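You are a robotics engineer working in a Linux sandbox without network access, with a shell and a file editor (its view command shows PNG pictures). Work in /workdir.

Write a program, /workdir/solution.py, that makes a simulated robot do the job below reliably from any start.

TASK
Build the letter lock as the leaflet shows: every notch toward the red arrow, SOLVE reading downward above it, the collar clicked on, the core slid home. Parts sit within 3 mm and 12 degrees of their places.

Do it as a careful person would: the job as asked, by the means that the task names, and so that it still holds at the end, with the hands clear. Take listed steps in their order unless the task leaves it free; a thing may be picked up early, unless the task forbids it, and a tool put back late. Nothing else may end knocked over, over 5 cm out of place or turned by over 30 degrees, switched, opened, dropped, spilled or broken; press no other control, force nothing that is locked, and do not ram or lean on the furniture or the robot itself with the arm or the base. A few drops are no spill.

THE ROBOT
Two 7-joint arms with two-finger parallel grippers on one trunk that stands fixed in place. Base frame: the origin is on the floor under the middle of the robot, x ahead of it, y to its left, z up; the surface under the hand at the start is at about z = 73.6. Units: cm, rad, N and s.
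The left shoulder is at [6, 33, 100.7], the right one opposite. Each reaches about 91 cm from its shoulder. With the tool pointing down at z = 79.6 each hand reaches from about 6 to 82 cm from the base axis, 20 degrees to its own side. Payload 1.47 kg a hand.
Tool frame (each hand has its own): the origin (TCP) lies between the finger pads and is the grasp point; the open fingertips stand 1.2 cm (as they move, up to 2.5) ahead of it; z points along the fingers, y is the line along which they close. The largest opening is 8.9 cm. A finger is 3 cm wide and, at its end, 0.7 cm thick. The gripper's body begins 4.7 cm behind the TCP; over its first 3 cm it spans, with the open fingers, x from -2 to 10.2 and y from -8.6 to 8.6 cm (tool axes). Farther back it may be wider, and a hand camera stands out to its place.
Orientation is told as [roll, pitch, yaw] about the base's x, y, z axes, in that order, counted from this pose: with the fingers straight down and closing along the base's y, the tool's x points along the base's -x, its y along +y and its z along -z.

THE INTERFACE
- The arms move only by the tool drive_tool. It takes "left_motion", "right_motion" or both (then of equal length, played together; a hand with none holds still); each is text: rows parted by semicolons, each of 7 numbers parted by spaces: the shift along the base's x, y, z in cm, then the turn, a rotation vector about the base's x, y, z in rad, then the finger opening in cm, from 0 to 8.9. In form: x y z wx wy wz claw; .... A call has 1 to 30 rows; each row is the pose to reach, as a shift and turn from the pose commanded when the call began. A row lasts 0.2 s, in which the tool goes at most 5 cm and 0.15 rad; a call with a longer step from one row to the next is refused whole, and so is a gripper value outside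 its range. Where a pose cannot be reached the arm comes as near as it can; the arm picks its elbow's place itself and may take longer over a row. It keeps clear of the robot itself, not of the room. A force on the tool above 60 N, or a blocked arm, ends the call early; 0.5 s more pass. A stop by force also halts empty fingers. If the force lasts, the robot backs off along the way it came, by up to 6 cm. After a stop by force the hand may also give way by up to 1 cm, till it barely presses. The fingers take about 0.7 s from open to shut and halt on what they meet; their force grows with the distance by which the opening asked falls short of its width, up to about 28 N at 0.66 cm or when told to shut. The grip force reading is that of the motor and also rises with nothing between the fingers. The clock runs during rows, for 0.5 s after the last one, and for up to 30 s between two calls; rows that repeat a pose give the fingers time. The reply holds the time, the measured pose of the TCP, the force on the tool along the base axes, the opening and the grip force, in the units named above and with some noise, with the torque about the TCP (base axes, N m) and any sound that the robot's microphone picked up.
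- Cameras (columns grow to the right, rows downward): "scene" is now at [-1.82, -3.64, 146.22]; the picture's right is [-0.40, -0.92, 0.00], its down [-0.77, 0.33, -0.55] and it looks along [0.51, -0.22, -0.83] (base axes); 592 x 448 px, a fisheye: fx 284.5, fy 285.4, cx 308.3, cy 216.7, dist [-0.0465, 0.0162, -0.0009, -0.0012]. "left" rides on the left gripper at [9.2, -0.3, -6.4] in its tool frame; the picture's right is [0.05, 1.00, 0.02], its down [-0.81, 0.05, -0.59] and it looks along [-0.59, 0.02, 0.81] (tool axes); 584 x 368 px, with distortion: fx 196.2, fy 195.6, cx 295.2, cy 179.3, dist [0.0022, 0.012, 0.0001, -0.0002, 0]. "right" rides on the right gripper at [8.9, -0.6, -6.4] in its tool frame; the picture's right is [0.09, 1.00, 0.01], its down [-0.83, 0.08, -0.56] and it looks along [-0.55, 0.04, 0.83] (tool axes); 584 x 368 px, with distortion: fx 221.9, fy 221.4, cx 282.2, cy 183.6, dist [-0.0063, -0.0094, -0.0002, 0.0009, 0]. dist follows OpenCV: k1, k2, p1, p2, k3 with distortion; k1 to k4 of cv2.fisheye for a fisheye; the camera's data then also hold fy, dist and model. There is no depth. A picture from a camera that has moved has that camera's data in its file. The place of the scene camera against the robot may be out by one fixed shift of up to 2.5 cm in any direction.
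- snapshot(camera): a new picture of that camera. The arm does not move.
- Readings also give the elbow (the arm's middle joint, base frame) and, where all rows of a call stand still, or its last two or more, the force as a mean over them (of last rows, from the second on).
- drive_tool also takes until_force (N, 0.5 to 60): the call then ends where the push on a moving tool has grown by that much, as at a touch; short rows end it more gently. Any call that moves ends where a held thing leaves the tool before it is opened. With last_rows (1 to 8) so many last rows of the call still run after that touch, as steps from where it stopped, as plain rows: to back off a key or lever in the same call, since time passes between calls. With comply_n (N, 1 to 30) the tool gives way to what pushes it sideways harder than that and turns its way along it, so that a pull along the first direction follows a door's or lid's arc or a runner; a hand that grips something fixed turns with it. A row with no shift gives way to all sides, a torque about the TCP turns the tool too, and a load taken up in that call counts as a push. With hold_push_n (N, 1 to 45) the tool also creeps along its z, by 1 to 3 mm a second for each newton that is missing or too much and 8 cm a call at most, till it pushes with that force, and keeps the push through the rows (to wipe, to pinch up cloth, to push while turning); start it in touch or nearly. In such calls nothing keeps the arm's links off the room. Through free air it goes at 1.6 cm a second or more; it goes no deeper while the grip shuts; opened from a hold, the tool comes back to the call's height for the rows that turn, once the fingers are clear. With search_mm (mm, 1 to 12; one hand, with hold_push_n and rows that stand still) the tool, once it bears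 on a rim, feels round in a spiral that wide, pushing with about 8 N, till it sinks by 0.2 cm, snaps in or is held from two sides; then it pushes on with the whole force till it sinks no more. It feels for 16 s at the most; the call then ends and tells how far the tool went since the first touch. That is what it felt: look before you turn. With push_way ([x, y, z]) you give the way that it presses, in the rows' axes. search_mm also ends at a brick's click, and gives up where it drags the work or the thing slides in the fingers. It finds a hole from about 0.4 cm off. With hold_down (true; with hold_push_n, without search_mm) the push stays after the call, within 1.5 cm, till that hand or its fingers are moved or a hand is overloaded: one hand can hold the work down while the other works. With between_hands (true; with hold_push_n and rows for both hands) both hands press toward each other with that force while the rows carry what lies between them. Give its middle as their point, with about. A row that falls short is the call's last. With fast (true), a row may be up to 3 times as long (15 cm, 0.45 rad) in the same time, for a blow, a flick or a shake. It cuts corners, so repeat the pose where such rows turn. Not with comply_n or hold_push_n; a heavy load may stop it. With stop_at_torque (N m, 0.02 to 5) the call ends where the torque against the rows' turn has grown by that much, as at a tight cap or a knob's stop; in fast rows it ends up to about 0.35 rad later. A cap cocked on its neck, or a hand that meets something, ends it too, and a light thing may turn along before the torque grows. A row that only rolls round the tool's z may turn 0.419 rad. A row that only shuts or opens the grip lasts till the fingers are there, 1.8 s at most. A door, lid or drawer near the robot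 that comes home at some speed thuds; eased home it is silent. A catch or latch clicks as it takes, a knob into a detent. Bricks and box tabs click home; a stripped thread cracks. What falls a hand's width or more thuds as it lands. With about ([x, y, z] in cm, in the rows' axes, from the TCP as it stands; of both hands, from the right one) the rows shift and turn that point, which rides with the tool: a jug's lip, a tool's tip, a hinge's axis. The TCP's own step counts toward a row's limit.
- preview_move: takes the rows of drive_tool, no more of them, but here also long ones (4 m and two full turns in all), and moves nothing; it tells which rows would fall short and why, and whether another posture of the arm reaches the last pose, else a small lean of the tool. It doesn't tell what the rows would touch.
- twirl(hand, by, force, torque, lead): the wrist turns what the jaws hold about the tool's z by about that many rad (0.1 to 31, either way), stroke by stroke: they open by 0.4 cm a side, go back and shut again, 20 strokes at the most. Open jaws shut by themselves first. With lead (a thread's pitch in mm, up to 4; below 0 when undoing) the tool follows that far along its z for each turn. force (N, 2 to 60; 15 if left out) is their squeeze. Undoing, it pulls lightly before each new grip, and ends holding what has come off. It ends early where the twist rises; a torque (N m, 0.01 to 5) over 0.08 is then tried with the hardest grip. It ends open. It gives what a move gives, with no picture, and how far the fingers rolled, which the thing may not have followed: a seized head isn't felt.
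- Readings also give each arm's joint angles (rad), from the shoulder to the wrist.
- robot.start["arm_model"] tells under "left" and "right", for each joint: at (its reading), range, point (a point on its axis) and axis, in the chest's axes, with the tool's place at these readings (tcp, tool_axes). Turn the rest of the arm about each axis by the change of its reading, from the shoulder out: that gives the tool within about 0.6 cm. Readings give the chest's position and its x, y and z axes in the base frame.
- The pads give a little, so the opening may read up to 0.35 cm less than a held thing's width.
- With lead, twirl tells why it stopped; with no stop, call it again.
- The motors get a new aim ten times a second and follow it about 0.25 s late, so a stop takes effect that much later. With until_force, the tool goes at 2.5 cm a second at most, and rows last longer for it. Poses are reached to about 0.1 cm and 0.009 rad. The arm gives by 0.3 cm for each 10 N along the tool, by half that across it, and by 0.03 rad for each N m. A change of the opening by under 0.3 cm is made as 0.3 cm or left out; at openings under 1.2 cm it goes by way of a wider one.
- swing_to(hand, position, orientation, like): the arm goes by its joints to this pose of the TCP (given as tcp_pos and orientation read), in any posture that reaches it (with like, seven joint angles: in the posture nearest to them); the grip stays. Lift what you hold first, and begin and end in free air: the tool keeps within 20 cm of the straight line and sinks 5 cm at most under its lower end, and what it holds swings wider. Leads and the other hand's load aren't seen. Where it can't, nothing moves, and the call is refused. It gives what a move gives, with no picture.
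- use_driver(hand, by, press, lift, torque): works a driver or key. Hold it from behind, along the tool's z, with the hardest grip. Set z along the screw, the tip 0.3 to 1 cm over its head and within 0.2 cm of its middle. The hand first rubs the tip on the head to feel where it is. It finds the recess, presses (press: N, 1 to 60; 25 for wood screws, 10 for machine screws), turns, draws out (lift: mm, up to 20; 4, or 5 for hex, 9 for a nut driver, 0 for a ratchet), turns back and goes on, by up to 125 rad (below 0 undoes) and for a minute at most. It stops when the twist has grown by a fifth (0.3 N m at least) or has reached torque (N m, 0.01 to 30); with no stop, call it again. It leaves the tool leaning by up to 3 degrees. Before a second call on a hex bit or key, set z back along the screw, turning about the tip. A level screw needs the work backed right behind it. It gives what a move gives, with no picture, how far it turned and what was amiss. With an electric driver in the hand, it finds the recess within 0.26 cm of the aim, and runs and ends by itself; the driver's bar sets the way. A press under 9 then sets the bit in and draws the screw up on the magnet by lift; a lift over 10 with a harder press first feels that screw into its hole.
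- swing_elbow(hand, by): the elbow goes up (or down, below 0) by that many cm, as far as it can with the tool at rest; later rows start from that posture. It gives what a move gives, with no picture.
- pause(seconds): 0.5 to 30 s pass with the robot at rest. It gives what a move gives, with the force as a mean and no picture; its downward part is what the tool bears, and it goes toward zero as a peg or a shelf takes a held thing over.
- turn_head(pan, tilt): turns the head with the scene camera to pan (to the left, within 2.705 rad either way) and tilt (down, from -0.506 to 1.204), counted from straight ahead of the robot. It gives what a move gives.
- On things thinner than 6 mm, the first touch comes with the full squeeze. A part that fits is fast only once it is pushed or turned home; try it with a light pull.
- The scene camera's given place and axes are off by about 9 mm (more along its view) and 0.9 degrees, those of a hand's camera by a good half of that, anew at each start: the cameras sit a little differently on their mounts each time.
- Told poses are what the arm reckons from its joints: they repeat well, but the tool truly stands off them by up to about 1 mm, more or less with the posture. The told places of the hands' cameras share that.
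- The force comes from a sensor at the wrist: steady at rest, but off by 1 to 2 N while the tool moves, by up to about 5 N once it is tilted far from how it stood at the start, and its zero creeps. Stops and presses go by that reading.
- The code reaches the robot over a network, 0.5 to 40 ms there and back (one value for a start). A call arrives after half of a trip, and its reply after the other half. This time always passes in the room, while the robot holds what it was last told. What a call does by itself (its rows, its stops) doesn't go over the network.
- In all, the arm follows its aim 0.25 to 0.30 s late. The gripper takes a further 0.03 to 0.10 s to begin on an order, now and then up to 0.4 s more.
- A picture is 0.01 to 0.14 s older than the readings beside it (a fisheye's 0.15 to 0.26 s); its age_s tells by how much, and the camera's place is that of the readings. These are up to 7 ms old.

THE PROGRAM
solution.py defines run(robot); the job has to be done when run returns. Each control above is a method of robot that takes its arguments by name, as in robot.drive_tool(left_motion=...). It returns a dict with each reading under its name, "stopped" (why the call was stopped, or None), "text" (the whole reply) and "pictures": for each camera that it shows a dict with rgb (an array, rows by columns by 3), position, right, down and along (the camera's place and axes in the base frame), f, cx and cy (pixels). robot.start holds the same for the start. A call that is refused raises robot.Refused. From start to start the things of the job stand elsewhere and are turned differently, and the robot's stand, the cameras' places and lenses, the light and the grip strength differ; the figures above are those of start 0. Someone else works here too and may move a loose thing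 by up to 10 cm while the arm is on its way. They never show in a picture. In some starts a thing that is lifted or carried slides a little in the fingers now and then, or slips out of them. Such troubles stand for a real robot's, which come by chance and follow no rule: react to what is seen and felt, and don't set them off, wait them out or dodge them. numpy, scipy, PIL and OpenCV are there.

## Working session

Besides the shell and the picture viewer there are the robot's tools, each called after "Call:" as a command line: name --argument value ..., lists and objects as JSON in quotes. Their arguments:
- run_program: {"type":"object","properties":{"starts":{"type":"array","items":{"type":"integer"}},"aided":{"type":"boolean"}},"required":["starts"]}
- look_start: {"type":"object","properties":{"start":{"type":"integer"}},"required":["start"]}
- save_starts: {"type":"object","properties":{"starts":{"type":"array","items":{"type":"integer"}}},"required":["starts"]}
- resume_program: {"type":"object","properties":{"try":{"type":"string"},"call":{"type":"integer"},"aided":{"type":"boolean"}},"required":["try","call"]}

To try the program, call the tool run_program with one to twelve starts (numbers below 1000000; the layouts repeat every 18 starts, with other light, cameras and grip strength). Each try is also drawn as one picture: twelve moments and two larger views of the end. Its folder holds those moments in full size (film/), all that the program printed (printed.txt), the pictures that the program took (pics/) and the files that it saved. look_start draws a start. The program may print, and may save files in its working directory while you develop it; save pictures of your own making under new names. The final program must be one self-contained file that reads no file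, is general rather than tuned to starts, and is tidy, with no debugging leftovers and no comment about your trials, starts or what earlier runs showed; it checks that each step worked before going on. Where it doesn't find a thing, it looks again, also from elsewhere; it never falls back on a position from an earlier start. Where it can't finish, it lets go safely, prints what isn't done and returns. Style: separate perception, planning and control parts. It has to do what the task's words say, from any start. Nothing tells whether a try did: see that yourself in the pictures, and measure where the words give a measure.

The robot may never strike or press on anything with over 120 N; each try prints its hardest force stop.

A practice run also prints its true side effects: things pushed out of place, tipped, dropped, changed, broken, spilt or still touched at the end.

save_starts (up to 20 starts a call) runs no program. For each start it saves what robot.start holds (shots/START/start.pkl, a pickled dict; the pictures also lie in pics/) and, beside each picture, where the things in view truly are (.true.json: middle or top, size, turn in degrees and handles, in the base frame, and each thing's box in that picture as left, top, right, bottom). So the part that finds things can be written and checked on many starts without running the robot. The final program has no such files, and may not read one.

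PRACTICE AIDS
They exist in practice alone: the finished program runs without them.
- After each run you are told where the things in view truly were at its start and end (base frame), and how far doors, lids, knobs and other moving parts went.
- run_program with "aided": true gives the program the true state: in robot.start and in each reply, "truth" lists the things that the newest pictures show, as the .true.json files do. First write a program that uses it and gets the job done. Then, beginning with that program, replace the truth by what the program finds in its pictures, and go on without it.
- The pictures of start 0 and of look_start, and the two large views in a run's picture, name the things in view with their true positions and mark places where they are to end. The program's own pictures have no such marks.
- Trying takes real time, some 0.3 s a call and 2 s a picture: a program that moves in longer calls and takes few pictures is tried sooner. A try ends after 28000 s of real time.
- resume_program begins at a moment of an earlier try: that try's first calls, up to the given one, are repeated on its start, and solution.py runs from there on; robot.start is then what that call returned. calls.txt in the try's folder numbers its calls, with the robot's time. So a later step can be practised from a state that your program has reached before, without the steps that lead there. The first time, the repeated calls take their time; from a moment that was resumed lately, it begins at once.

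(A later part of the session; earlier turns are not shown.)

```bash
cd /workdir && wc -l src/*.py && ls dev
```

```text
  122 src/00_head.py
  137 src/10_shapes.py
  250 src/20_pic.py
  142 src/25_plan_view.py
  181 src/27_find.py
   60 src/28_letters.py
  190 src/30_bench.py
   67 src/40_kin.py
   56 src/45_room.py
  285 src/50_planner.py
  144 src/60_control.py
  289 src/70_job.py
 1923 total
ba.py
bench_test.py
board_test.py
build.py
cache
collect.py
collect0.py
collect2.py
collect3.py
drop_test.py
drops.py
ed.py
env.py
exp1.py
exp_drop.py
exp_flip.py
feeds.py
find_column_old.py
geo.py
hooks.py
letters_data.py
meas.pkl
measure.py
mont.py
par.sh
plan_test.py
rep.py
shapes_par.py
shots.py
sum.py
surv.py
xlib.py
```

```bash
cd /workdir && cat src/00_head.py src/10_shapes.py src/20_pic.py src/28_letters.py
```

```text
"""Builds the letter lock: five layers of spacer, tumbler and letter ring, then collar and core.

Perception fits edge models of the parts to the pictures of the hand cameras, planning picks
hands, grips and viewpoints that are in reach and clear of everything, control moves the arms,
and the job ties them together and checks every step.  Units: cm, rad, N.
"""
from dataclasses import dataclass, field, replace
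from itertools import cycle, islice, product

import cv2
import numpy as np
from scipy.spatial.transform import Rotation

WORD = "SOLVE"
HANDS = ("left", "right")
SIDE = {"left": 1, "right": -1}
OTHER = {"left": "right", "right": "left"}
UP = np.array([0.0, 0.0, 1.0])
SIXTH = np.pi / 3
WIDE_OPEN = 8.9
CAMERA_PLACE = np.array([8.9, 0.0, -6.2])  # roughly, in the tool's frame
ROUGH_LEVEL = 75.4  # of the board, until the hand cameras have measured it
SEEN, SURE = 0.3, 0.45  # the shares of its edges that show when a thing is found, or beyond doubt


class Trouble(Exception):
    """A step did not work out."""


# ======================================================================================
# Geometry
# ======================================================================================

def turn(vector):
    return Rotation.from_rotvec(vector).as_matrix()


def about_z(angle):
    return turn([0.0, 0.0, angle])


def heading(angle):
    return np.array([np.cos(angle), np.sin(angle), 0.0])


def wrap(angle, period=2 * np.pi):
    return (angle + period / 2) % period - period / 2


def unit(vectors):
    return vectors / np.maximum(np.linalg.norm(vectors, axis=-1, keepdims=True), 1e-9)


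class Pose:
    """A rigid placement: the origin p and the axes R (as columns)."""

    def __init__(self, p=(0, 0, 0), R=None):
        self.p = np.array(p, float)
        self.R = np.eye(3) if R is None else R

    def __matmul__(self, other):
        return Pose(self.outward(other.p), self.R @ other.R)

    def inverse(self):
        return Pose(-self.p @ self.R, self.R.T)

    def outward(self, points):
        return np.asarray(points) @ self.R.T + self.p

    def inward(self, points):
        return (np.asarray(points) - self.p) @ self.R

    def shifted(self, shift):
        return Pose(self.p + shift, self.R)

    def raised(self, height):
        return self.shifted(height * UP)

    def spun(self, angle):
        return Pose(self.p, self.R @ about_z(angle))

    def nudged(self, twist):
        """This pose after a small shift and turn, both given in its own axes."""
        return self @ Pose(twist[:3], turn(twist[3:]))

    def angle_to(self, other):
        return Rotation.from_matrix(self.R.T @ other.R).magnitude()

    def distance_to(self, other):
        return np.linalg.norm(self.p - other.p)

    @property
    def twist(self):
        return np.r_[self.p, Rotation.from_matrix(self.R).as_rotvec()]

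    @property
    def yaw(self):
        return np.arctan2(self.R[1, 0] - self.R[0, 1], self.R[0, 0] + self.R[1, 1])

    @property
    def tilt(self):
        return np.arccos(np.clip(self.R[2, 2], -1, 1))


FINGERS_DOWN = np.diag([-1.0, 1.0, -1.0])


def tool_axes(yaw, lean=0.0, roll=0.0):
    """The tool's axes.  The camera looks toward yaw; a lean above 0 lowers the camera."""
    return Rotation.from_euler("xyz", [roll, -lean, yaw]).as_matrix() @ FINGERS_DOWN


def tool_angles(axes):
    roll, pitch, yaw = Rotation.from_matrix(axes @ FINGERS_DOWN).as_euler("xyz")
    return np.array([yaw, -pitch, roll])


def tool_pose(reading, hand):
    roll, pitch, yaw = reading[f"{hand}_orientation"]
    return Pose(reading[f"{hand}_tcp_pos"], tool_axes(yaw, -pitch, roll))


# ======================================================================================
# Shapes.  Each stands on its origin, with x toward its notch or mark; one factor, found
# from the pictures, scales the whole kit.
# ======================================================================================

class Prism:
    """An outline (counterclockwise) with holes (clockwise), drawn out along z."""

    CELL = 0.025

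    def __init__(self, outlines, bottom, top, spacing=0.2):
        self.outlines, self.bottom, self.top, self.spacing = outlines, bottom, top, spacing
        corners = np.vstack(outlines)
        self.low, self.high = np.r_[corners.min(0), bottom], np.r_[corners.max(0), top]
        self.cell = max(self.CELL, np.ptp(corners, axis=0).max() / 400)
        self.solid = np.zeros((np.ptp(corners, axis=0) / self.cell + 2).astype(int)[::-1], np.uint8)
        cv2.fillPoly(self.solid, [np.rint((o - self.low[:2]) / self.cell).astype(np.int32)
                                  for o in outlines], 1)

    def edges(self):
        """Rows of point, tangent (as long as its piece of edge), both face normals, roundness."""
        def spots(length):
            count = max(1, round(length / self.spacing))
            return [((i + 0.5) / count, 1 / count) for i in range(count)]

        rows, height = [], self.top - self.bottom
        for outline in self.outlines:
            corners = np.c_[outline, np.full(len(outline), self.bottom)]
            sides = np.roll(corners, -1, 0) - corners
            normals = unit(np.cross(sides, UP))
            for corner, side, normal, before in zip(corners, sides, normals, np.roll(normals, 1, 0)):
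                for at, share in spots(np.linalg.norm(side)):
                    rows.append([*(corner + at * side + height * UP), *(share * side), *normal, *UP, 0])
                    if height:
                        rows.append([*(corner + at * side), *(share * side), *normal, *-UP, 0])
                for at, share in spots(height) if height else ():
                    rows.append([*(corner + at * height * UP), *(share * height * UP),
                                 *normal, *before, normal @ before > 0.95])
        return rows

    def hides(self, points, eye):
        """Which of the points cannot be seen from the eye because of this prism."""
        rays = unit(eye - points) + 1e-9
        ends = np.stack([(self.low - points) / rays, (self.high - points) / rays])
        enter = np.maximum(ends.min(0).max(1), 0.12)
        leave = np.minimum(ends.max(0).min(1), np.linalg.norm(eye - points, axis=1))
        hidden = enter < leave
        if hidden.any():
            along = np.linspace(enter[hidden], leave[hidden], 24)[..., None]
            cells = np.rint((points[hidden] + along * rays[hidden] - self.low) / self.cell).astype(int)
            hidden[hidden] = self.solid[cells[..., 1], cells[..., 0]].any(0)
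        return hidden


class Shape:
    """A rigid thing made of prisms, with points sampled along its edges."""

    def __init__(self, name, prisms, sides=0):
        self.name, self.prisms, self.sides = name, prisms, sides
        self.height = max(prism.top for prism in prisms)
        self.radius = max(np.linalg.norm(np.vstack(p.outlines), axis=1).max() for p in prisms)
        self.width = 2 * max(prism.high[0] if sides else prism.high[1] for prism in prisms)
        tables = [np.array(prism.edges(), float) for prism in prisms]
        table = np.vstack(tables)
        self.points, self.tangents = table[:, 0:3], table[:, 3:6]
        self.faces, self.round = table[:, 6:12].reshape(-1, 2, 3), table[:, 12] > 0
        self.owner = np.repeat(np.arange(len(prisms)), [len(t) for t in tables])

    def visible(self, eye):
        """The indices of the edge points that show from the eye (given in the shape's frame)."""
        facing = (np.einsum("nfk,nk->nf", self.faces, eye - self.points) > 0).sum(1)
        shown = np.flatnonzero(np.where(self.round, facing == 1, facing > 0))
        for i, prism in enumerate(self.prisms):
            grazing = self.round[shown] & (self.owner[shown] == i)
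            lift = np.where(grazing, 0.05, 0.02)[:, None] * unit(self.faces[shown].sum(1))
            shown = shown[~prism.hides(self.points[shown] + lift, eye)]
        return shown


def arc(radius, first, last):
    angles = np.radians(np.linspace(first, last, int(abs(last - first) / 7.5) + 2))
    return radius * np.c_[np.cos(angles), np.sin(angles)]


def circle(radius):
    return arc(radius, 0, 360)[:-1]


def hexagon(across):
    angles = SIXTH * (np.arange(6) + 0.5)
    return across / np.sqrt(3) * np.c_[np.cos(angles), np.sin(angles)]


def rectangle(x0, x1, y0, y1):
    return np.array([[x0, y0], [x1, y0], [x1, y1], [x0, y1]], float)


def arrow(tip, foot, half_width, level):
    return Prism([np.array([[tip, 0], [foot, half_width], [foot, -half_width]])], level, level)


def bore(keyed):
    """The hole of a part that goes on the post: a notch in front and maybe a key behind."""
    back = [arc(1.565, 15, 164), arc(1.265, 164, 196), arc(1.565, 196, 345)] if keyed else [arc(1.57, 15, 345)]
    return np.vstack([arc(2.04, -15, 15), *back])[::-1]


def split_tube(outer, inner, front, back):
    half = np.vstack([arc(outer, front, 180 - back), arc(inner, 180 - back, front)])
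    return [half, half[::-1] * [1, -1]]


BASE_TOP, FLANGE_TOP, COLLAR_LEVEL, POST_TOP, LAYER = 2.2, 3.4, 13.62, 14.66, 2.0
POST_RADIUS, SHAFT_RADIUS, SHAFT = 1.5, 1.115, 11.4
BOARD_HALF, BOARD_HEIGHT = np.array([17.0, 42.05]), 1.4
CUP_PLACE = np.array([10.0, -10.5, 0.0])  # the cup that is part of the board

STAND = Shape("stand", [Prism([rectangle(-5.93, 5.93, -6.43, 6.43)], 0.04, 2.03, 0.4),
                        Prism([rectangle(-5.76, 5.76, -6.26, 6.26)], BASE_TOP, BASE_TOP, 0.4),
                        arrow(3.2, 5.6, 1.14, BASE_TOP),
                        Prism([circle(3.07)], BASE_TOP, FLANGE_TOP - 0.06),
                        Prism(split_tube(POST_RADIUS, 1.21, 14, 22.5), FLANGE_TOP, POST_TOP, 0.3)])
POST = Shape("post", STAND.prisms[2:])
SPACER = Shape("spacer", [Prism([circle(2.7), bore(True)], 0, 0.79)])
TUMBLER = Shape("tumbler", [Prism([hexagon(4.58), bore(False)], 0, 1.15)], sides=6)
RING = Shape("letter ring", [Prism([hexagon(5.69), hexagon(4.72)[::-1]], 0, 1.12)], sides=6)
COLLAR = Shape("collar", [Prism([circle(2.7), bore(True)], 0, 1.2), arrow(2.62, 2.12, 0.33, 1.2)])
CORE = Shape("core", [Prism([circle(SHAFT_RADIUS)], 0, SHAFT, 0.3), Prism([circle(1.59)], SHAFT, 13.08),
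                      arrow(1.3, -0.2, 0.6, 13.18),
                      *(Prism([rectangle(1.0, 1.85, -0.21, 0.21)], 0.35 + z, 0.75 + z, 0.4)
                        for z in LAYER * np.arange(len(WORD)))])
CORE_HEAD = Shape("core head", CORE.prisms[1:3])
BOX_RIM = Shape("box", [Prism([rectangle(-14.3, 14.3, -8.4, 8.4)], 0, 0, 0.3)])
BOARD = Shape("board", [Prism([rectangle(-17.0, 17.0, -42.05, 42.05)], -BOARD_HEIGHT, 0, 0.7),
                        Prism([rectangle(-16.42, 16.42, -41.48, 41.48)], 0, 0, 0.7)])


@dataclass(eq=False)
class Body:
    """A shape at a place.  A flat part's z points up even when it lies upside down."""

    shape: Shape
    pose: Pose
    scale: float
    upside_down: bool = False

    @property
    def height(self):
        return self.shape.height * self.scale

    @property
    def width(self):
        return self.shape.width * self.scale

    @property
    def top(self):
        return self.pose.outward(self.height * UP)

    def at(self, pose):
        return replace(self, pose=pose)

    def outward(self, points):
        return self.pose.outward(np.asarray(points) * self.scale)

    def inward(self, points):
        return self.pose.inward(points) / self.scale

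    def hides(self, points, eye):
        points, eye = self.inward(points), self.inward(eye)
        return np.any([prism.hides(points, eye) for prism in self.shape.prisms], axis=0)


def finger_reach(gap):
    """How far the fingertips stand ahead of the TCP at this opening."""
    return np.interp(gap, [0, 2, 3, 4, 5, 6, 7, 8, 8.9],
                     [2.4, 2.45, 2.42, 2.33, 2.19, 2.01, 1.78, 1.48, 1.17])


# ======================================================================================
# Perception: pictures and model fitting
# ======================================================================================

def sample(image, pixels):
    """The image's values at these (column, row) places; zero outside it."""
    flat = np.asarray(pixels, np.float32).reshape(-1, 2)
    padded = np.pad(flat, ((0, 1024 - len(flat) % 1024), (0, 0))).reshape(-1, 1024, 2)
    values = cv2.remap(image, padded, None, cv2.INTER_LINEAR).reshape(-1, image.shape[2])
    return values[:len(flat)].reshape(*np.shape(pixels)[:-1], image.shape[2])


def edge_maps(image, blur, grain):
    """Edge direction (as a doubled angle) and strength: raw, and relative to nearby edges."""
    smooth = cv2.GaussianBlur(image, (0, 0), blur)
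    dx, dy = (cv2.Scharr(smooth, cv2.CV_32F, *d, scale=1 / 32) for d in ((1, 0), (0, 1)))
    total = np.ones((1, 3), np.float32)
    xx, yy, xy = (cv2.transform(v, total) for v in (dx * dx, dy * dy, dx * dy))
    raw = np.dstack([xx - yy, 2 * xy])
    nearby = cv2.dilate(xx + yy, np.ones((2 * round(1.5 * blur) + 1,) * 2, np.uint8))
    floor = grain * (1 + cv2.transform(smooth, total) / 250)
    return raw, raw / (nearby + floor ** 2)[..., None]


def doubled(normals):
    x, y = normals[..., 0], normals[..., 1]
    return np.stack([x * x - y * y, 2 * x * y], -1)


class Picture:
    """One picture with its camera.  mounts holds each camera's correction to its told place."""

    def __init__(self, reading, camera, mounts):
        data = reading["pictures"][camera]
        self.camera, self.mounts = camera, mounts
        self.rgb = np.asarray(data["rgb"], np.float32)
        left, _, right = np.linalg.svd(np.c_[data["right"], data["down"], data["along"]])
        self.told = Pose(data["position"], left @ right)
        self.focal = np.array([data["f"], data.get("fy", data["f"])])
        self.centre = np.array([data["cx"], data["cy"]])
        self.lens = np.asarray(data.get("dist", np.zeros(5)), float)
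        self.fisheye = data.get("model") == "fisheye"
        self.hands = [(tool_pose(reading, hand), reading[f"{hand}_finger_gap"]) for hand in HANDS]
        self._edges = None

    @property
    def pose(self):
        return self.told @ self.mounts[self.camera]

    def project(self, points, pose=None):
        local = (pose or self.pose).inward(points)
        xy = local[..., :2] / np.maximum(local[..., 2:], 1e-3)
        r2, k = (xy ** 2).sum(-1, keepdims=True) + 1e-12, self.lens
        if self.fisheye:
            a2 = np.arctan(np.sqrt(r2)) ** 2
            xy = xy * np.sqrt(a2 / r2) * (1 + a2 * (k[0] + a2 * (k[1] + a2 * (k[2] + a2 * k[3]))))
        else:
            r2, skew = np.minimum(r2, 6.0), k[[3, 2]]
            slant = np.clip(xy @ skew, -0.01, 0.01)[..., None]
            xy = xy * (1 + r2 * (k[0] + r2 * (k[1] + r2 * k[4])) + 2 * slant) + r2 * skew
        return xy * self.focal + self.centre

    def shows(self, points):
        """Which points lie in the frame and are not behind a gripper."""
        pixels = self.project(points)
        shown = np.all((pixels > 3) & (pixels < np.array(self.rgb.shape[1::-1]) - 4), -1)
        for tool, gap in self.hands:
            eye, tip = tool.inward(self.pose.p), finger_reach(gap)
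            rays = tool.inward(points) - eye + 1e-9
            blocks = [([-2.2, -8.6, -16.0], [2.2, 8.6, -4.5])]
            for side in (1, -1):
                blocks += [([-1.6, side * (gap / 2 + 0.02), -4.5], [1.6, side * (gap / 2 + 0.8), tip + 0.05]),
                           ([-1.6, side * (gap / 2 + 0.8), -4.5], [1.6, side * (gap / 2 + 2.4), tip - 4])]
            for block in blocks:
                first, second = (np.array(block) - eye)[:, None] / rays.reshape(-1, 3)
                enter, leave = np.minimum(first, second).max(1), np.maximum(first, second).min(1)
                shown &= ~((enter < leave) & (leave > 0) & (enter < 1)).reshape(shown.shape)
        return shown

    def colours(self, points):
        return sample(self.rgb, self.project(points))

    def edges_across(self, pixels, normals, raw=False):
        """How well an edge with the given normal shows at each place (about 1 at the most)."""
        if self._edges is None:
            fine = cv2.resize(self.rgb, None, fx=2, fy=2, interpolation=cv2.INTER_LANCZOS4)
            self._edges = edge_maps(fine, 1.2, 1.3)
        return (sample(self._edges[0 if raw else 1], 2 * pixels + 0.5) * doubled(normals)).sum(-1)


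class Outline:
    """The edges of a body that one picture should show, and how they move with the body."""

    def __init__(self, body, picture, around=()):
        eye, shape = picture.pose.p, body.shape
        shown = shape.visible(body.inward(eye))
        shown = shown[picture.shows(body.outward(shape.points[shown]))]
        for other in around:
            shown = shown[~other.hides(body.outward(shape.points[shown]), eye)]
        self.picture, self.model = picture, shape.points[shown]
        points = body.outward(self.model)
        self.pixels, *beside = picture.project(points + 0.01 * np.eye(4, 3, -1)[:, None])
        along = picture.project(body.outward(self.model + 0.1 * shape.tangents[shown])) - self.pixels
        self.normals = unit(along[:, ::-1] * [1, -1])
        self.weights = np.minimum(10 * np.linalg.norm(along, axis=1), 3.0) / 3
        self.points, self.pull = points, (100 * (beside - self.pixels) * self.normals).sum(-1).T
        self.rates = self.rates_about(body.pose)

    def rates_about(self, frame):
        """Pixels moved across each edge per unit of the body's shift, turn and growth in this frame."""
        arm, along = frame.inward(self.points), self.pull @ frame.R
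        return np.c_[along, np.cross(arm, along), (arm * along).sum(1)]

    def profiles(self, offsets, raw=False):
        places = self.pixels[:, None] + offsets[:, None] * self.normals[:, None]
        return self.picture.edges_across(places, self.normals[:, None], raw)

    def evidence(self):
        return self.picture.edges_across(self.pixels, self.normals)

    def match(self, reach):
        """How far across each model edge the picture's edge lies, and how sure that is."""
        offsets = np.arange(-2 * reach - 1, 2 * reach + 1.01, 0.5)
        strength, clear = self.profiles(offsets, raw=True), self.profiles(offsets)
        before, here, after = strength[:, :-2], strength[:, 1:-1], strength[:, 2:]
        quality = ((here > before) & (here >= after)) * np.maximum(clear[:, 1:-1], 0)
        rows = np.arange(len(quality))
        best = np.argmax(quality * np.exp(-0.5 * (offsets[1:-1] / reach) ** 2), axis=1)
        before, here, after = before[rows, best], here[rows, best], after[rows, best]
        fine = np.clip((after - before) / np.maximum(2 * here - before - after, 1e-6), -1, 1) / 4
        return offsets[best + 1] + fine, self.weights * quality[rows, best]


def evidence(body, pictures, around=()):
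    """How much of the body's edges the pictures bear out, and how much they should show."""
    outlines = [Outline(body, picture, around) for picture in pictures]
    return sum(o.evidence() @ o.weights for o in outlines), sum(o.weights.sum() for o in outlines)


def support(body, pictures, around=()):
    """The share of the body's visible edges that the pictures bear out."""
    found, expected = evidence(body, pictures, around)
    return found / (expected + 2)


def merit(body, pictures, around=()):
    """Like support, but a pose gains nothing by hiding edges."""
    found, expected = evidence(body, pictures, around)
    return found - 0.15 * expected


def changed(body, step):
    return replace(body, pose=body.pose.nudged(step[:6]), scale=body.scale * (1 + step[6]))


def play(across, up=0.0, tilt=0.0, spin=0.0, growth=0.0):
    """How far a fit may move a body, in the body's own axes."""
    return np.array([across, across, up, tilt, tilt, spin, growth])


def search(body, pictures, freedom, around=()):
    """Moves the body, within its freedom, to where most of its edges are borne out."""
    chance = np.random.default_rng(0)
    offsets = np.arange(-14, 14.01, 0.5)
    for spread in (0.6, 0.25):
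        outlines = [Outline(body, picture, around) for picture in pictures]
        rates = np.vstack([o.rates for o in outlines]) * freedom
        if len(rates) < 10:
            break
        table = np.vstack([np.maximum(o.profiles(offsets), -0.2) * o.weights[:, None] for o in outlines])
        some = chance.permutation(len(rates))[:300]
        rates, table = rates[some], table[some].astype(np.float32)
        best, cloud = np.zeros(7), spread ** 2 * np.eye(7)
        for blur in (3.0, 2.0, 1.0, 0.5):
            soft = np.pad(cv2.GaussianBlur(table, (13, 1), blur), ((0, 0), (1, 1)))
            steps = np.vstack([np.zeros(7), best, chance.multivariate_normal(best, cloud, 500)])
            cells = np.clip(np.rint(2 * steps @ rates.T) + soft.shape[1] // 2, 0, soft.shape[1] - 1)
            score = soft[np.arange(len(rates)), cells.astype(int)].sum(1)
            order = np.argsort(-score * np.exp(-0.02 * (steps ** 2).sum(1)))
            best, cloud = steps[order[0]], np.cov(steps[order[:25]].T) + 1e-4 * np.eye(7)
        body = changed(body, best * freedom)
    return body


def robust_step(rates, gaps, sure, reach, moved):
    """The step that best closes the gaps, heedless of outliers and loath to stray far."""
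    step = np.zeros(len(moved))
    for _ in range(4):
        weighted = rates.T * sure / (1 + ((gaps - rates @ step) / (0.7 * reach)) ** 2) ** 2
        step = np.linalg.solve(weighted @ rates + np.eye(len(moved)), weighted @ gaps - moved)
    return step


def refine(body, pictures, freedom, around=()):
    """Settles the body on the nearest edges, to a fraction of a pixel."""
    moved = np.zeros(7)
    for reach in (1.5, 1.0, 0.7):
        outlines = [Outline(body, picture, around) for picture in pictures]
        rates = np.vstack([o.rates for o in outlines]) * freedom
        step = robust_step(rates, *np.hstack([o.match(reach) for o in outlines]), reach, moved)
        moved += step
        body = changed(body, step * freedom)
    return body


def fit(body, pictures, freedom, around=()):
    return refine(search(body, pictures, freedom, around), pictures, freedom, around)


# The letters as pen strokes (0.1 mm), in their order round a ring: counterclockwise from its x.
GLYPHS = {"A": [[(-17, -46), (-8, 43), (8, 43), (17, -46)], [(-12, -24), (12, -24)]],
          "E": [[(12, 43), (-12, 43), (-12, -43), (12, -43)], [(-12, 2), (10, 2)]],
          "L": [[(-8, 45), (-8, -43), (14, -43)]],
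          "O": [[(0, 43), (-14, 35), (-14, -35), (0, -43), (14, -35), (14, 35), (0, 43)]],
          "S": [[(14, 28), (11, 41), (-9, 42), (-14, 20), (14, -12), (13, -40), (-10, -42), (-15, -24)]],
          "V": [[(-16, 46), (-6, -43), (6, -43), (16, 46)]]}


def glyph(letter):
    """The letter's ink on the middle of a ring's face."""
    strokes = [np.int32(line) * np.int32([1, -1]) + 60 for line in GLYPHS[letter]]
    ink = cv2.polylines(np.zeros((121, 121), np.float32), strokes, False, 1, 18)
    return cv2.resize(ink, (40, 40), interpolation=cv2.INTER_AREA)


def letter_scores(ring, picture, around=()):
    """For each face of the ring, how well it looks like each letter; larger views count more."""
    across, up = np.meshgrid(np.linspace(-0.585, 0.585, 40), np.linspace(0.465, -0.465, 32))
    patch = np.dstack([np.full_like(up, RING.width / 2), across, up + RING.height / 2])
    scores = np.zeros((6, 6))
    for face in range(6):
        points = ring.outward(patch @ about_z(face * SIXTH).T)
        corners = points[::31, ::39].reshape(-1, 3)
        sides = picture.project(corners[1:3]) - picture.project(corners[0])
        area = np.linalg.det(sides)
        if area < 15 or not picture.shows(corners).all() or any(b.hides(corners, picture.pose.p).any() for b in around):
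            continue
        blur_down, blur_across = 25 * np.linalg.norm(sides, axis=1) / area
        grey = picture.colours(points).mean(-1)
        ink = 1 - grey / (grey[:, [0, 2, -3, -1]].mean(1, keepdims=True) + 1)
        for i, letter in enumerate(GLYPHS):
            model = cv2.GaussianBlur(glyph(letter), (0, 0), blur_across, sigmaY=blur_down,
                                     borderType=cv2.BORDER_CONSTANT)[4:-4, 2:-2]
            scores[face, i] = area / 50 * cv2.matchTemplate(ink, model, cv2.TM_CCOEFF_NORMED).max()
    return scores


def read_ring(ring, pictures, around=(), margin=0.0):
    """The ring with its x turned to the first letter, and which way up it is, where the letters are clear."""
    totals = []
    for pose in (ring.pose, ring.pose @ Pose(ring.height * UP, turn([np.pi, 0, 0]))):
        scores = sum(letter_scores(ring.at(pose), picture, around) for picture in pictures)
        totals.append([np.trace(np.roll(scores, -face, axis=0)) for face in range(6)])
    margin and note("  letters", np.round(np.array(totals).ravel(), 1))  # dev
    totals = np.array(totals) + margin * (np.arange(6) == 0)
    totals[int(ring.upside_down)] += 0.1
    way_up, face = np.unravel_index(totals.argmax(), totals.shape)
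    return replace(ring, pose=ring.pose.spun(face * SIXTH), upside_down=bool(way_up))


def read_collar(collar, pictures):
    """The collar, which is upside down if its red arrow does not show."""
    top = collar.outward(np.insert(circle(2.3), 2, COLLAR.height, axis=1))
    colours = np.array([picture.colours(top) for picture in pictures]) + 5
    redness = np.log(colours[..., 0] / colours[..., 1])
    note("  red", (redness.max(1) - np.median(redness, axis=1)).max())  # dev
    return replace(collar, upside_down=bool((redness.max(1) - np.median(redness, axis=1)).max() < 0.18))
```

```bash
cd /workdir && cat src/25_plan_view.py src/27_find.py
```

```text
class PlanView:
    """The pictures laid onto a piece of a plane: x runs down the rows, y along the columns."""

    def __init__(self, pictures, plane, half, per_cm):
        self.plane, self.per_cm, self.half = plane, per_cm, np.ceil(half)
        x, y = (np.arange(-h, h) + 0.5 for h in self.half)
        grid = plane.outward(np.stack(np.meshgrid(x, y, [0.0], indexing="ij"), -1)[:, :, 0])
        self.size, self.layers = (len(x) * per_cm, len(y) * per_cm), []
        for picture in pictures:
            rays = picture.pose.p - grid
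            detail = np.maximum(rays @ plane.R[:, 2], 0) / np.linalg.norm(rays, axis=-1) ** 3
            weight = 1000 * detail * picture.shows(grid)
            if weight.any():
                pixels = self.enlarged(np.clip(picture.project(grid), -1e4, 1e4))
                image = cv2.remap(picture.rgb, pixels, None, cv2.INTER_CUBIC, borderMode=cv2.BORDER_REPLICATE)
                self.layers.append((np.maximum(image, 0), self.enlarged(weight)[..., None]))

    def enlarged(self, coarse):
        return cv2.resize(coarse.astype(np.float32), self.size[::-1])

    def blend(self, feature):
        """The mean of a feature over the pictures, where near and square-on ones count most."""
        total, weights = 0 * feature(np.ones((*self.size, 3), np.float32)), 1e-3
        for image, weight in self.layers:
            total, weights = total + weight * feature(image), weights + weight
        return total / weights

    def scan(self, image, stencil, spins, count=1, scale=1.0):
        """The best places for a stencil, as (score, pose).  stencil(spin) gives points and values."""
        scores = []
        for spin in spins:
            points, values = stencil(spin)
            cells = np.rint((points @ about_z(spin).T)[:, :2] * scale * self.per_cm).astype(int)
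            middle = np.abs(cells).max(0)
            kernel = np.zeros((*(2 * middle + 1), image.shape[2]), np.float32)
            np.add.at(kernel, tuple((cells + middle).T), values)
            scores.append(sum(cv2.filter2D(image[..., i], -1, kernel[..., i], borderType=cv2.BORDER_REPLICATE)
                              for i in range(image.shape[2])))
        best, which = np.max(scores, axis=0), np.argmax(scores, axis=0)
        return [(best[cell], self.plane @ Pose([*(np.add(cell, 0.5) / self.per_cm - self.half), 0],
                                               about_z(spins[which[cell]])))
                for cell in peaks(best, 3 * self.per_cm, count)]


def peaks(scores, apart, count):
    """The cells of the highest local maxima."""
    cells = np.argwhere(scores == cv2.dilate(scores, np.ones((apart, apart), np.uint8)))
    return [tuple(cell) for cell in cells[np.argsort(-scores[tuple(cells.T)])[:count]]]


def greenness(image):
    return np.clip(np.log((image[..., 1:2] + 12) / (image[..., :1] + 12)), -0.4, 0.4)


def blueness(image):
    return np.log((image[..., 2:] + 12) / (image[..., :1] + 12))


def patch_stencil(inner, outer):
    """Weighs a rectangle (x0, x1, y0, y1) against what lies round it within a larger one."""
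    x, y = (v.ravel() for v in np.meshgrid(np.arange(*outer[:2], 0.3), np.arange(*outer[2:], 0.3)))
    inside = (x > inner[0]) & (x < inner[1]) & (y > inner[2]) & (y < inner[3])
    return lambda spin: (np.c_[x, y, 0 * x], (inside / inside.sum() - ~inside / (~inside).sum())[:, None])


def nearest(pictures, body, count):
    """The pictures that show the body best."""
    points = body.outward(body.shape.points[::len(body.shape.points) // 25])
    return sorted(pictures, key=lambda picture: picture.shows(points) @ (
        -1 / ((points - picture.pose.p) ** 2).sum(1)))[:count]


def best_of(bodies, pictures, around=()):
    return max(bodies, key=lambda body: support(body, pictures, around))


def find_board(pictures, level):
    """The green board, roughly, if its top lies near this level."""
    view = PlanView(pictures, Pose([52, 0, level]), (50, 90), 1)
    image, found = view.blend(greenness), []
    for scale in (0.9, 0.95, 1.0):
        x, y = BOARD_HALF * scale - 0.4
        stencil = patch_stencil((-x, x, -y, y), (-x - 4, x + 4, -y - 4, y + 4))
        score, pose = view.scan(image, stencil, np.radians(np.arange(-40, 41, 1.5)))[0]
        found.append((score, Body(BOARD, pose, scale)))
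    score, board = max(found, key=lambda entry: entry[0])
    return board if score > 0.15 else None


def find_stand(pictures, board):
    """The stand, roughly: the one large patch on the board that is not green."""
    view = PlanView(pictures, board.pose.raised(1.5), BOARD_HALF * board.scale + 1, 2)
    stencil = patch_stencil((-6, 6, -6, 6), (-8.5, 8.5, -8.5, 8.5))
    pose = view.scan(-view.blend(greenness), stencil, np.radians(np.arange(0, 90, 4)))[0][1]
    stand = Body(STAND, pose.raised(-1.5), board.scale)
    trials = []
    for quarter in range(4):
        turned = stand.at(stand.pose.spun(quarter * np.pi / 2))
        fits = [(search(turned, [picture], play(1.3, 1.0, 0.01, 0.12)), picture)
                for picture in nearest(pictures, stand, 4)]
        trials.append((sum(support(body, [picture]) for body, picture in fits), fits[0][0]))
    pose = max(trials, key=lambda trial: trial[0])[1].pose
    return stand.at(Pose([*pose.p[:2], board.pose.p[2]], about_z(pose.yaw)))


def calibrate(bodies, pictures, reaches):
    """Fits bodies that stand level on the board together with the places of the hand cameras.

    The bodies share their height and scale.  Each picture may be off a little on its own.
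    """
    mounts = pictures[0].mounts
    first_body, first_picture = 14, 14 + 3 * len(bodies)
    freedom = np.r_[np.tile([0.4] * 3 + [0.008] * 3, 2), 1.0, 0.03, np.tile([1.0, 1.0, 0.1], len(bodies)),
                    np.tile([0.03] * 3 + [0.001] * 3, len(pictures))]
    for reach in reaches:
        rates, matches = [], []
        for (i, body), (j, picture) in product(enumerate(bodies), enumerate(pictures)):
            outline = Outline(body, picture)
            if outline.weights.sum() < 25:
                continue
            if reach < 3:
                matches.append(outline.match(reach))
            else:
                found = search(body, [picture], reach * play(0.15, 0.12, 0.001, 0.05 / body.shape.radius))
                pixels = picture.project(found.outward(outline.model))
                matches.append((((pixels - outline.pixels) * outline.normals).sum(1),
                                outline.weights * np.maximum(picture.edges_across(pixels, outline.normals), 0)))
            rows, of_camera = np.zeros((len(outline.model), len(freedom))), -outline.rates_about(picture.pose)[:, :6]
            for start, block in ((6 * HANDS.index(picture.camera), of_camera), (12, outline.rates[:, [2, 6]]),
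                                 (first_body + 3 * i, outline.rates[:, [0, 1, 5]]), (first_picture + 6 * j, of_camera)):
                rows[:, start:start + block.shape[1]] = block
            rates.append(rows * freedom)
        moved = np.zeros(len(freedom))
        moved[:12] = np.concatenate([mounts[hand].twist for hand in HANDS])
        step = freedom * robust_step(np.vstack(rates), *np.hstack(matches), reach, moved / freedom)
        for hand, twist in zip(HANDS, step[:12].reshape(2, 6)):
            mounts[hand] = mounts[hand].nudged(twist)
        bodies = [changed(body, np.array([x, y, step[12], 0, 0, spin, step[13]]))
                  for body, (x, y, spin) in zip(bodies, step[first_body:first_picture].reshape(-1, 3))]
    return bodies


def edginess(image):
    return edge_maps(image, 1.0, 1.3)[1]


def rim_stencil(shape):
    """Weighs the edges of the shape's top face."""
    top = shape.points[:, 2] > shape.height - 0.01
    shares = np.linalg.norm(shape.tangents[top], axis=1, keepdims=True)
    normals = shape.faces[top, 0]
    return lambda spin: (shape.points[top], doubled((normals @ about_z(spin).T)[:, 1::-1]) * shares / shares.sum())


def resting_planes(board):
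    """Where a part can lie: on the board, on the table, or aslant on the board's edge."""
    half, drop = BOARD_HALF * board.scale, BOARD_HEIGHT * board.scale
    planes = [(board.pose, half + 3.5), (board.pose.raised(-drop), half + 16)]
    for quarter, slope in product(range(4), (0.3, 0.39, 0.48, 0.57)):
        out, along = np.roll(half, quarter)
        edge = board.pose.spun(quarter * np.pi / 2) @ Pose([out, 0, 0], turn([0, slope, 0]))
        planes.append((edge @ Pose([drop / np.sin(slope) - 2.6, 0, 0]), np.array([4.0, along + 4])))
    return planes


def loose_play(body):
    """A part that lies level can only be off within its plane."""
    return play(0.25, 0.3, 0.15, 0.12) if body.pose.tilt > 0.1 else play(0.25, 0.03, 0.003, 0.12)


def orient(body, pictures, around=()):
    """Turns the body to where its notch, or its row of pegs, shows."""
    if body.shape is RING:
        return body
    spins = np.linspace(0, 2 * np.pi, body.shape.sides or 48, endpoint=False)
    return max((body.at(body.pose.spun(spin)) for spin in spins), key=lambda turned: merit(turned, pictures, around))


def greyness(body, pictures, board):
    """How blue against red the part's top is, with the felt beside it to cancel the colour cast."""
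    top = body.outward(np.insert(circle(2.3), 2, body.shape.height, axis=1))
    felt = board.outward([(x, y, 0) for x in range(-15, 16, 2) for y in range(-39, 40, 2)])

    def tint(picture, points):
        colours = picture.colours(points[picture.shows(points)]) + 5
        return np.median(np.log(colours[:, 2] / colours[:, 0]))

    return np.mean([tint(picture, top) - tint(picture, felt) for picture in nearest(pictures, body, 3)
                    if picture.shows(top).any() and picture.shows(felt).any()] or [-np.inf])


def rim_hints(shapes, pictures, scale, planes, centre, radius):
    """Bodies on these planes whose rims seem to show; near the centre, if a radius is given."""
    hints = []
    for (plane, half), height in product(planes, {round(2.6 * shape.height) / 2.6 for shape in shapes}):
        low, high = -half, half
        if radius:
            middle = plane.inward(centre)[:2]
            low, high = np.maximum(low, middle - radius - 3.5), np.minimum(high, middle + radius + 3.5)
        if np.any(high - low < 7):
            continue
        view = PlanView(pictures, plane @ Pose([*(low + high) / 2, height * scale]), (high - low) / 2, 7)
        edges = view.blend(edginess)
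        for shape in (shape for shape in shapes if abs(shape.height - height) < 0.2):
            spins = np.arange(0, SIXTH, 0.105) if shape.sides else [0.0]
            hints += [(score, Body(shape, pose @ Pose(-height * scale * UP), scale))
                      for score, pose in view.scan(edges, rim_stencil(shape), spins, 16, scale) if score > 0.17]
    return [body for score, body in hints
            if not any(score < 0.7 * rival and other.pose.distance_to(body.pose) < 2 for rival, other in hints)]


def lies_flat(body, board):
    return body.pose.tilt < 0.13 and board.inward(body.pose.p)[2] < 0.6


def fit_propped(body, pictures, around):
    """Fits a part that may lie on or lean against something, at any slope."""
    starts = [Pose(body.top, turn(0.35 * heading(i * SIXTH)) @ body.pose.R) @ Pose(-body.height * UP) for i in range(6)]
    best = best_of([fit(body.at(pose), pictures, play(0.4, 0.4, 0.2, 0.15), around) for pose in starts], pictures, around)
    return fit(best, pictures, play(0.25, 0.3, 0.15, 0.12), around)


def find_parts(shapes, pictures, board, around, centre=None, radius=None):
    """The flat parts of these shapes that the pictures show, within the radius if one is given.

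    A part counts as propped up only if that fits much better than lying on a resting plane.
    """
    found = []
    for planes, propped in ((resting_planes(board), False), ([(board.pose.raised(1.2), BOARD_HALF + 5)], True)):
        for hint in rim_hints(shapes, pictures, board.scale, planes, centre, radius):
            views = nearest(pictures, hint, 3)
            body = fit_propped(hint, views, around) if propped else fit(hint, views, loose_play(hint), around)
            if lies_flat(body, board) == lies_flat(hint, board):
                found.append((support(body, views, around) * (0.8 if propped else 1), body, views))
    parts = []
    for share, body, views in sorted(found, key=lambda entry: -entry[0]):
        DBG.append((share, min((np.linalg.norm((body.top - other.top)[:2]) for other in parts), default=99), body))  # dev
        if share > SEEN and all(np.linalg.norm((body.top - other.top)[:2]) > 1.8 for other in parts):
            parts.append(refine(orient(body, views, around), views, loose_play(body), around))
    return parts


def find_again(part, pictures, board, around):
    """Whatever fits best of the part as it is and the like parts found close to it."""
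    others = find_parts([part.shape], pictures, board, around, part.pose.p, 2.0)
    return best_of([part, *(other for other in others if other.pose.distance_to(part.pose) < 3)], pictures, around)


def column_votes(picture, feet, radius, height):
    """How well both sides of an upright column show, for each of these places of its foot."""
    bearing, dip = np.meshgrid(np.arange(-3.4, 3.4, 0.0025), np.arange(0, 1.5, 0.015))
    rays = np.dstack([np.cos(bearing), np.sin(bearing), -np.tan(dip)])
    pixels = picture.project(picture.pose.p + rays)
    normals = unit(np.gradient(pixels, axis=0)[..., ::-1] * [1, -1])
    summed = np.cumsum(picture.edges_across(pixels, normals), axis=0, dtype=np.float32)[..., None]
    x, y, z = np.moveaxis(feet - picture.pose.p, -1, 0)
    distance = np.hypot(x, y) + 1e-3
    top, foot = (np.clip(np.arctan2(-z - level, distance), 0, 1.45) / 0.015 for level in (height, 0))
    sides = [(np.arctan2(y, x) + side * radius / distance + 3.4) / 0.0025 for side in (1, -1)]
    votes = [sample(summed, np.dstack([side, foot])) - sample(summed, np.dstack([side, top])) for side in sides]
    return np.clip(np.array(votes)[..., 0] / (foot - top + 5), 0, None).prod(0) ** 0.5


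def standing_hints(pictures, board):
    """Poses in which the core might stand upright, on the board or beside it."""
    half = BOARD_HALF * board.scale
    x, y = np.meshgrid(*(np.arange(-h - 14, h + 14, 0.125) for h in half))
    beside = (np.abs(x) > half[0]) | (np.abs(y) > half[1])
    feet = board.pose.outward(np.dstack([x, y, -BOARD_HEIGHT * board.scale * beside]))
    votes = sum(column_votes(picture, feet, SHAFT_RADIUS * board.scale, SHAFT * board.scale) for picture in pictures)
    return [Pose(feet[cell]) for cell in peaks(votes, 16, 6)]


def ruddiness(image):
    """How much redder narrow things are than what lies round them."""
    red = cv2.blur(np.maximum(np.log((image[..., 0] + 5) / (image[..., 1] + 5)), 0.2), (3, 3))
    narrow = cv2.morphologyEx(red, cv2.MORPH_TOPHAT, cv2.getStructuringElement(cv2.MORPH_ELLIPSE, (15, 15)))
    return np.minimum(narrow, 0.25)[..., None]


def toppled_hints(pictures, board, leaflet):
    """Poses in which the core might lie, or lean from the board's edge against the leaflet."""
    planes = [(board.pose.raised(height), BOARD_HALF + 14) for height in (0.0, 1.3, 2.6)]
    edge = Pose(board.outward([BOARD_HALF[0] + 0.6, 0, -0.6]), board.pose.R)
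    planes += [(edge @ Pose(R=turn([0, -slope, 0])) @ Pose([6, board.pose.inward(leaflet.p)[1], 0]), (14, 26))
               for slope in (0.4, 0.6, 0.8, 1.0)]
    stencil, found = patch_stencil((-6.3, 6.3, -1, 1), (-9, 9, -3, 3)), []
    for plane, half in planes:
        view = PlanView(pictures, plane, half, 3)
        found += view.scan(view.blend(ruddiness), stencil, np.radians(np.arange(0, 180, 5)), 3)
    lying = Pose([-CORE.height / 2 * board.scale, 0, 0], turn([0, np.pi / 2, 0]))
    return [pose.spun(spin) @ lying for score, pose in sorted(found, key=lambda entry: -entry[0])[:4] for spin in (0, np.pi)]


def find_core(hints, freedom, pictures, stand):
    """The core at whichever of these rough poses the pictures bear out."""
    for pose in hints:
        core = Body(CORE, pose, stand.scale)
        views = nearest(pictures, core, 4)
        core = fit(core, views, freedom, [stand])
        if core.pose.distance_to(stand.pose) > 5 and support(core, views, [stand]) > SEEN / 2:
            core = fit(orient(core, views[:3], [stand]), views, loose_play(core), [stand])
            if all(support(body, views, [stand]) > SEEN for body in (core, replace(core, shape=CORE_HEAD))):
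                return core
    return None


def find_leaflet(pictures, board):
    """The middle of the leaflet's lower edge, behind the board, with x pointing backward."""
    behind = Pose([BOARD_HALF[0] * board.scale + 14, 0, 0.5 - BOARD_HEIGHT])
    view = PlanView(pictures, board.pose @ behind, (13, 45), 2)
    x, y = np.meshgrid([-1.5, -1, -0.5, 0.5, 1, 1.5], np.arange(-20.5, 20.5, 0.25))
    stencil = np.c_[x.ravel(), y.ravel(), 0 * x.ravel()], np.sign(x).reshape(-1, 1)
    return view.scan(view.blend(blueness), lambda spin: stencil, np.radians(np.arange(-24, 25, 1)))[0][1].raised(-0.5)


def find_box(pictures, board):
    """The middle of the rim of the cardboard box beside the board."""
    view = PlanView(pictures, board.pose @ Pose([22, BOARD_HALF[1] * board.scale + 16, 5.5]), (28, 20), 3)
    return max((view.scan(view.blend(edginess), rim_stencil(BOX_RIM), [0.0], 1, scale)[0]
                for scale in (0.94, 0.97, 1.0, 1.03, 1.06)), key=lambda entry: entry[0])[1]
```

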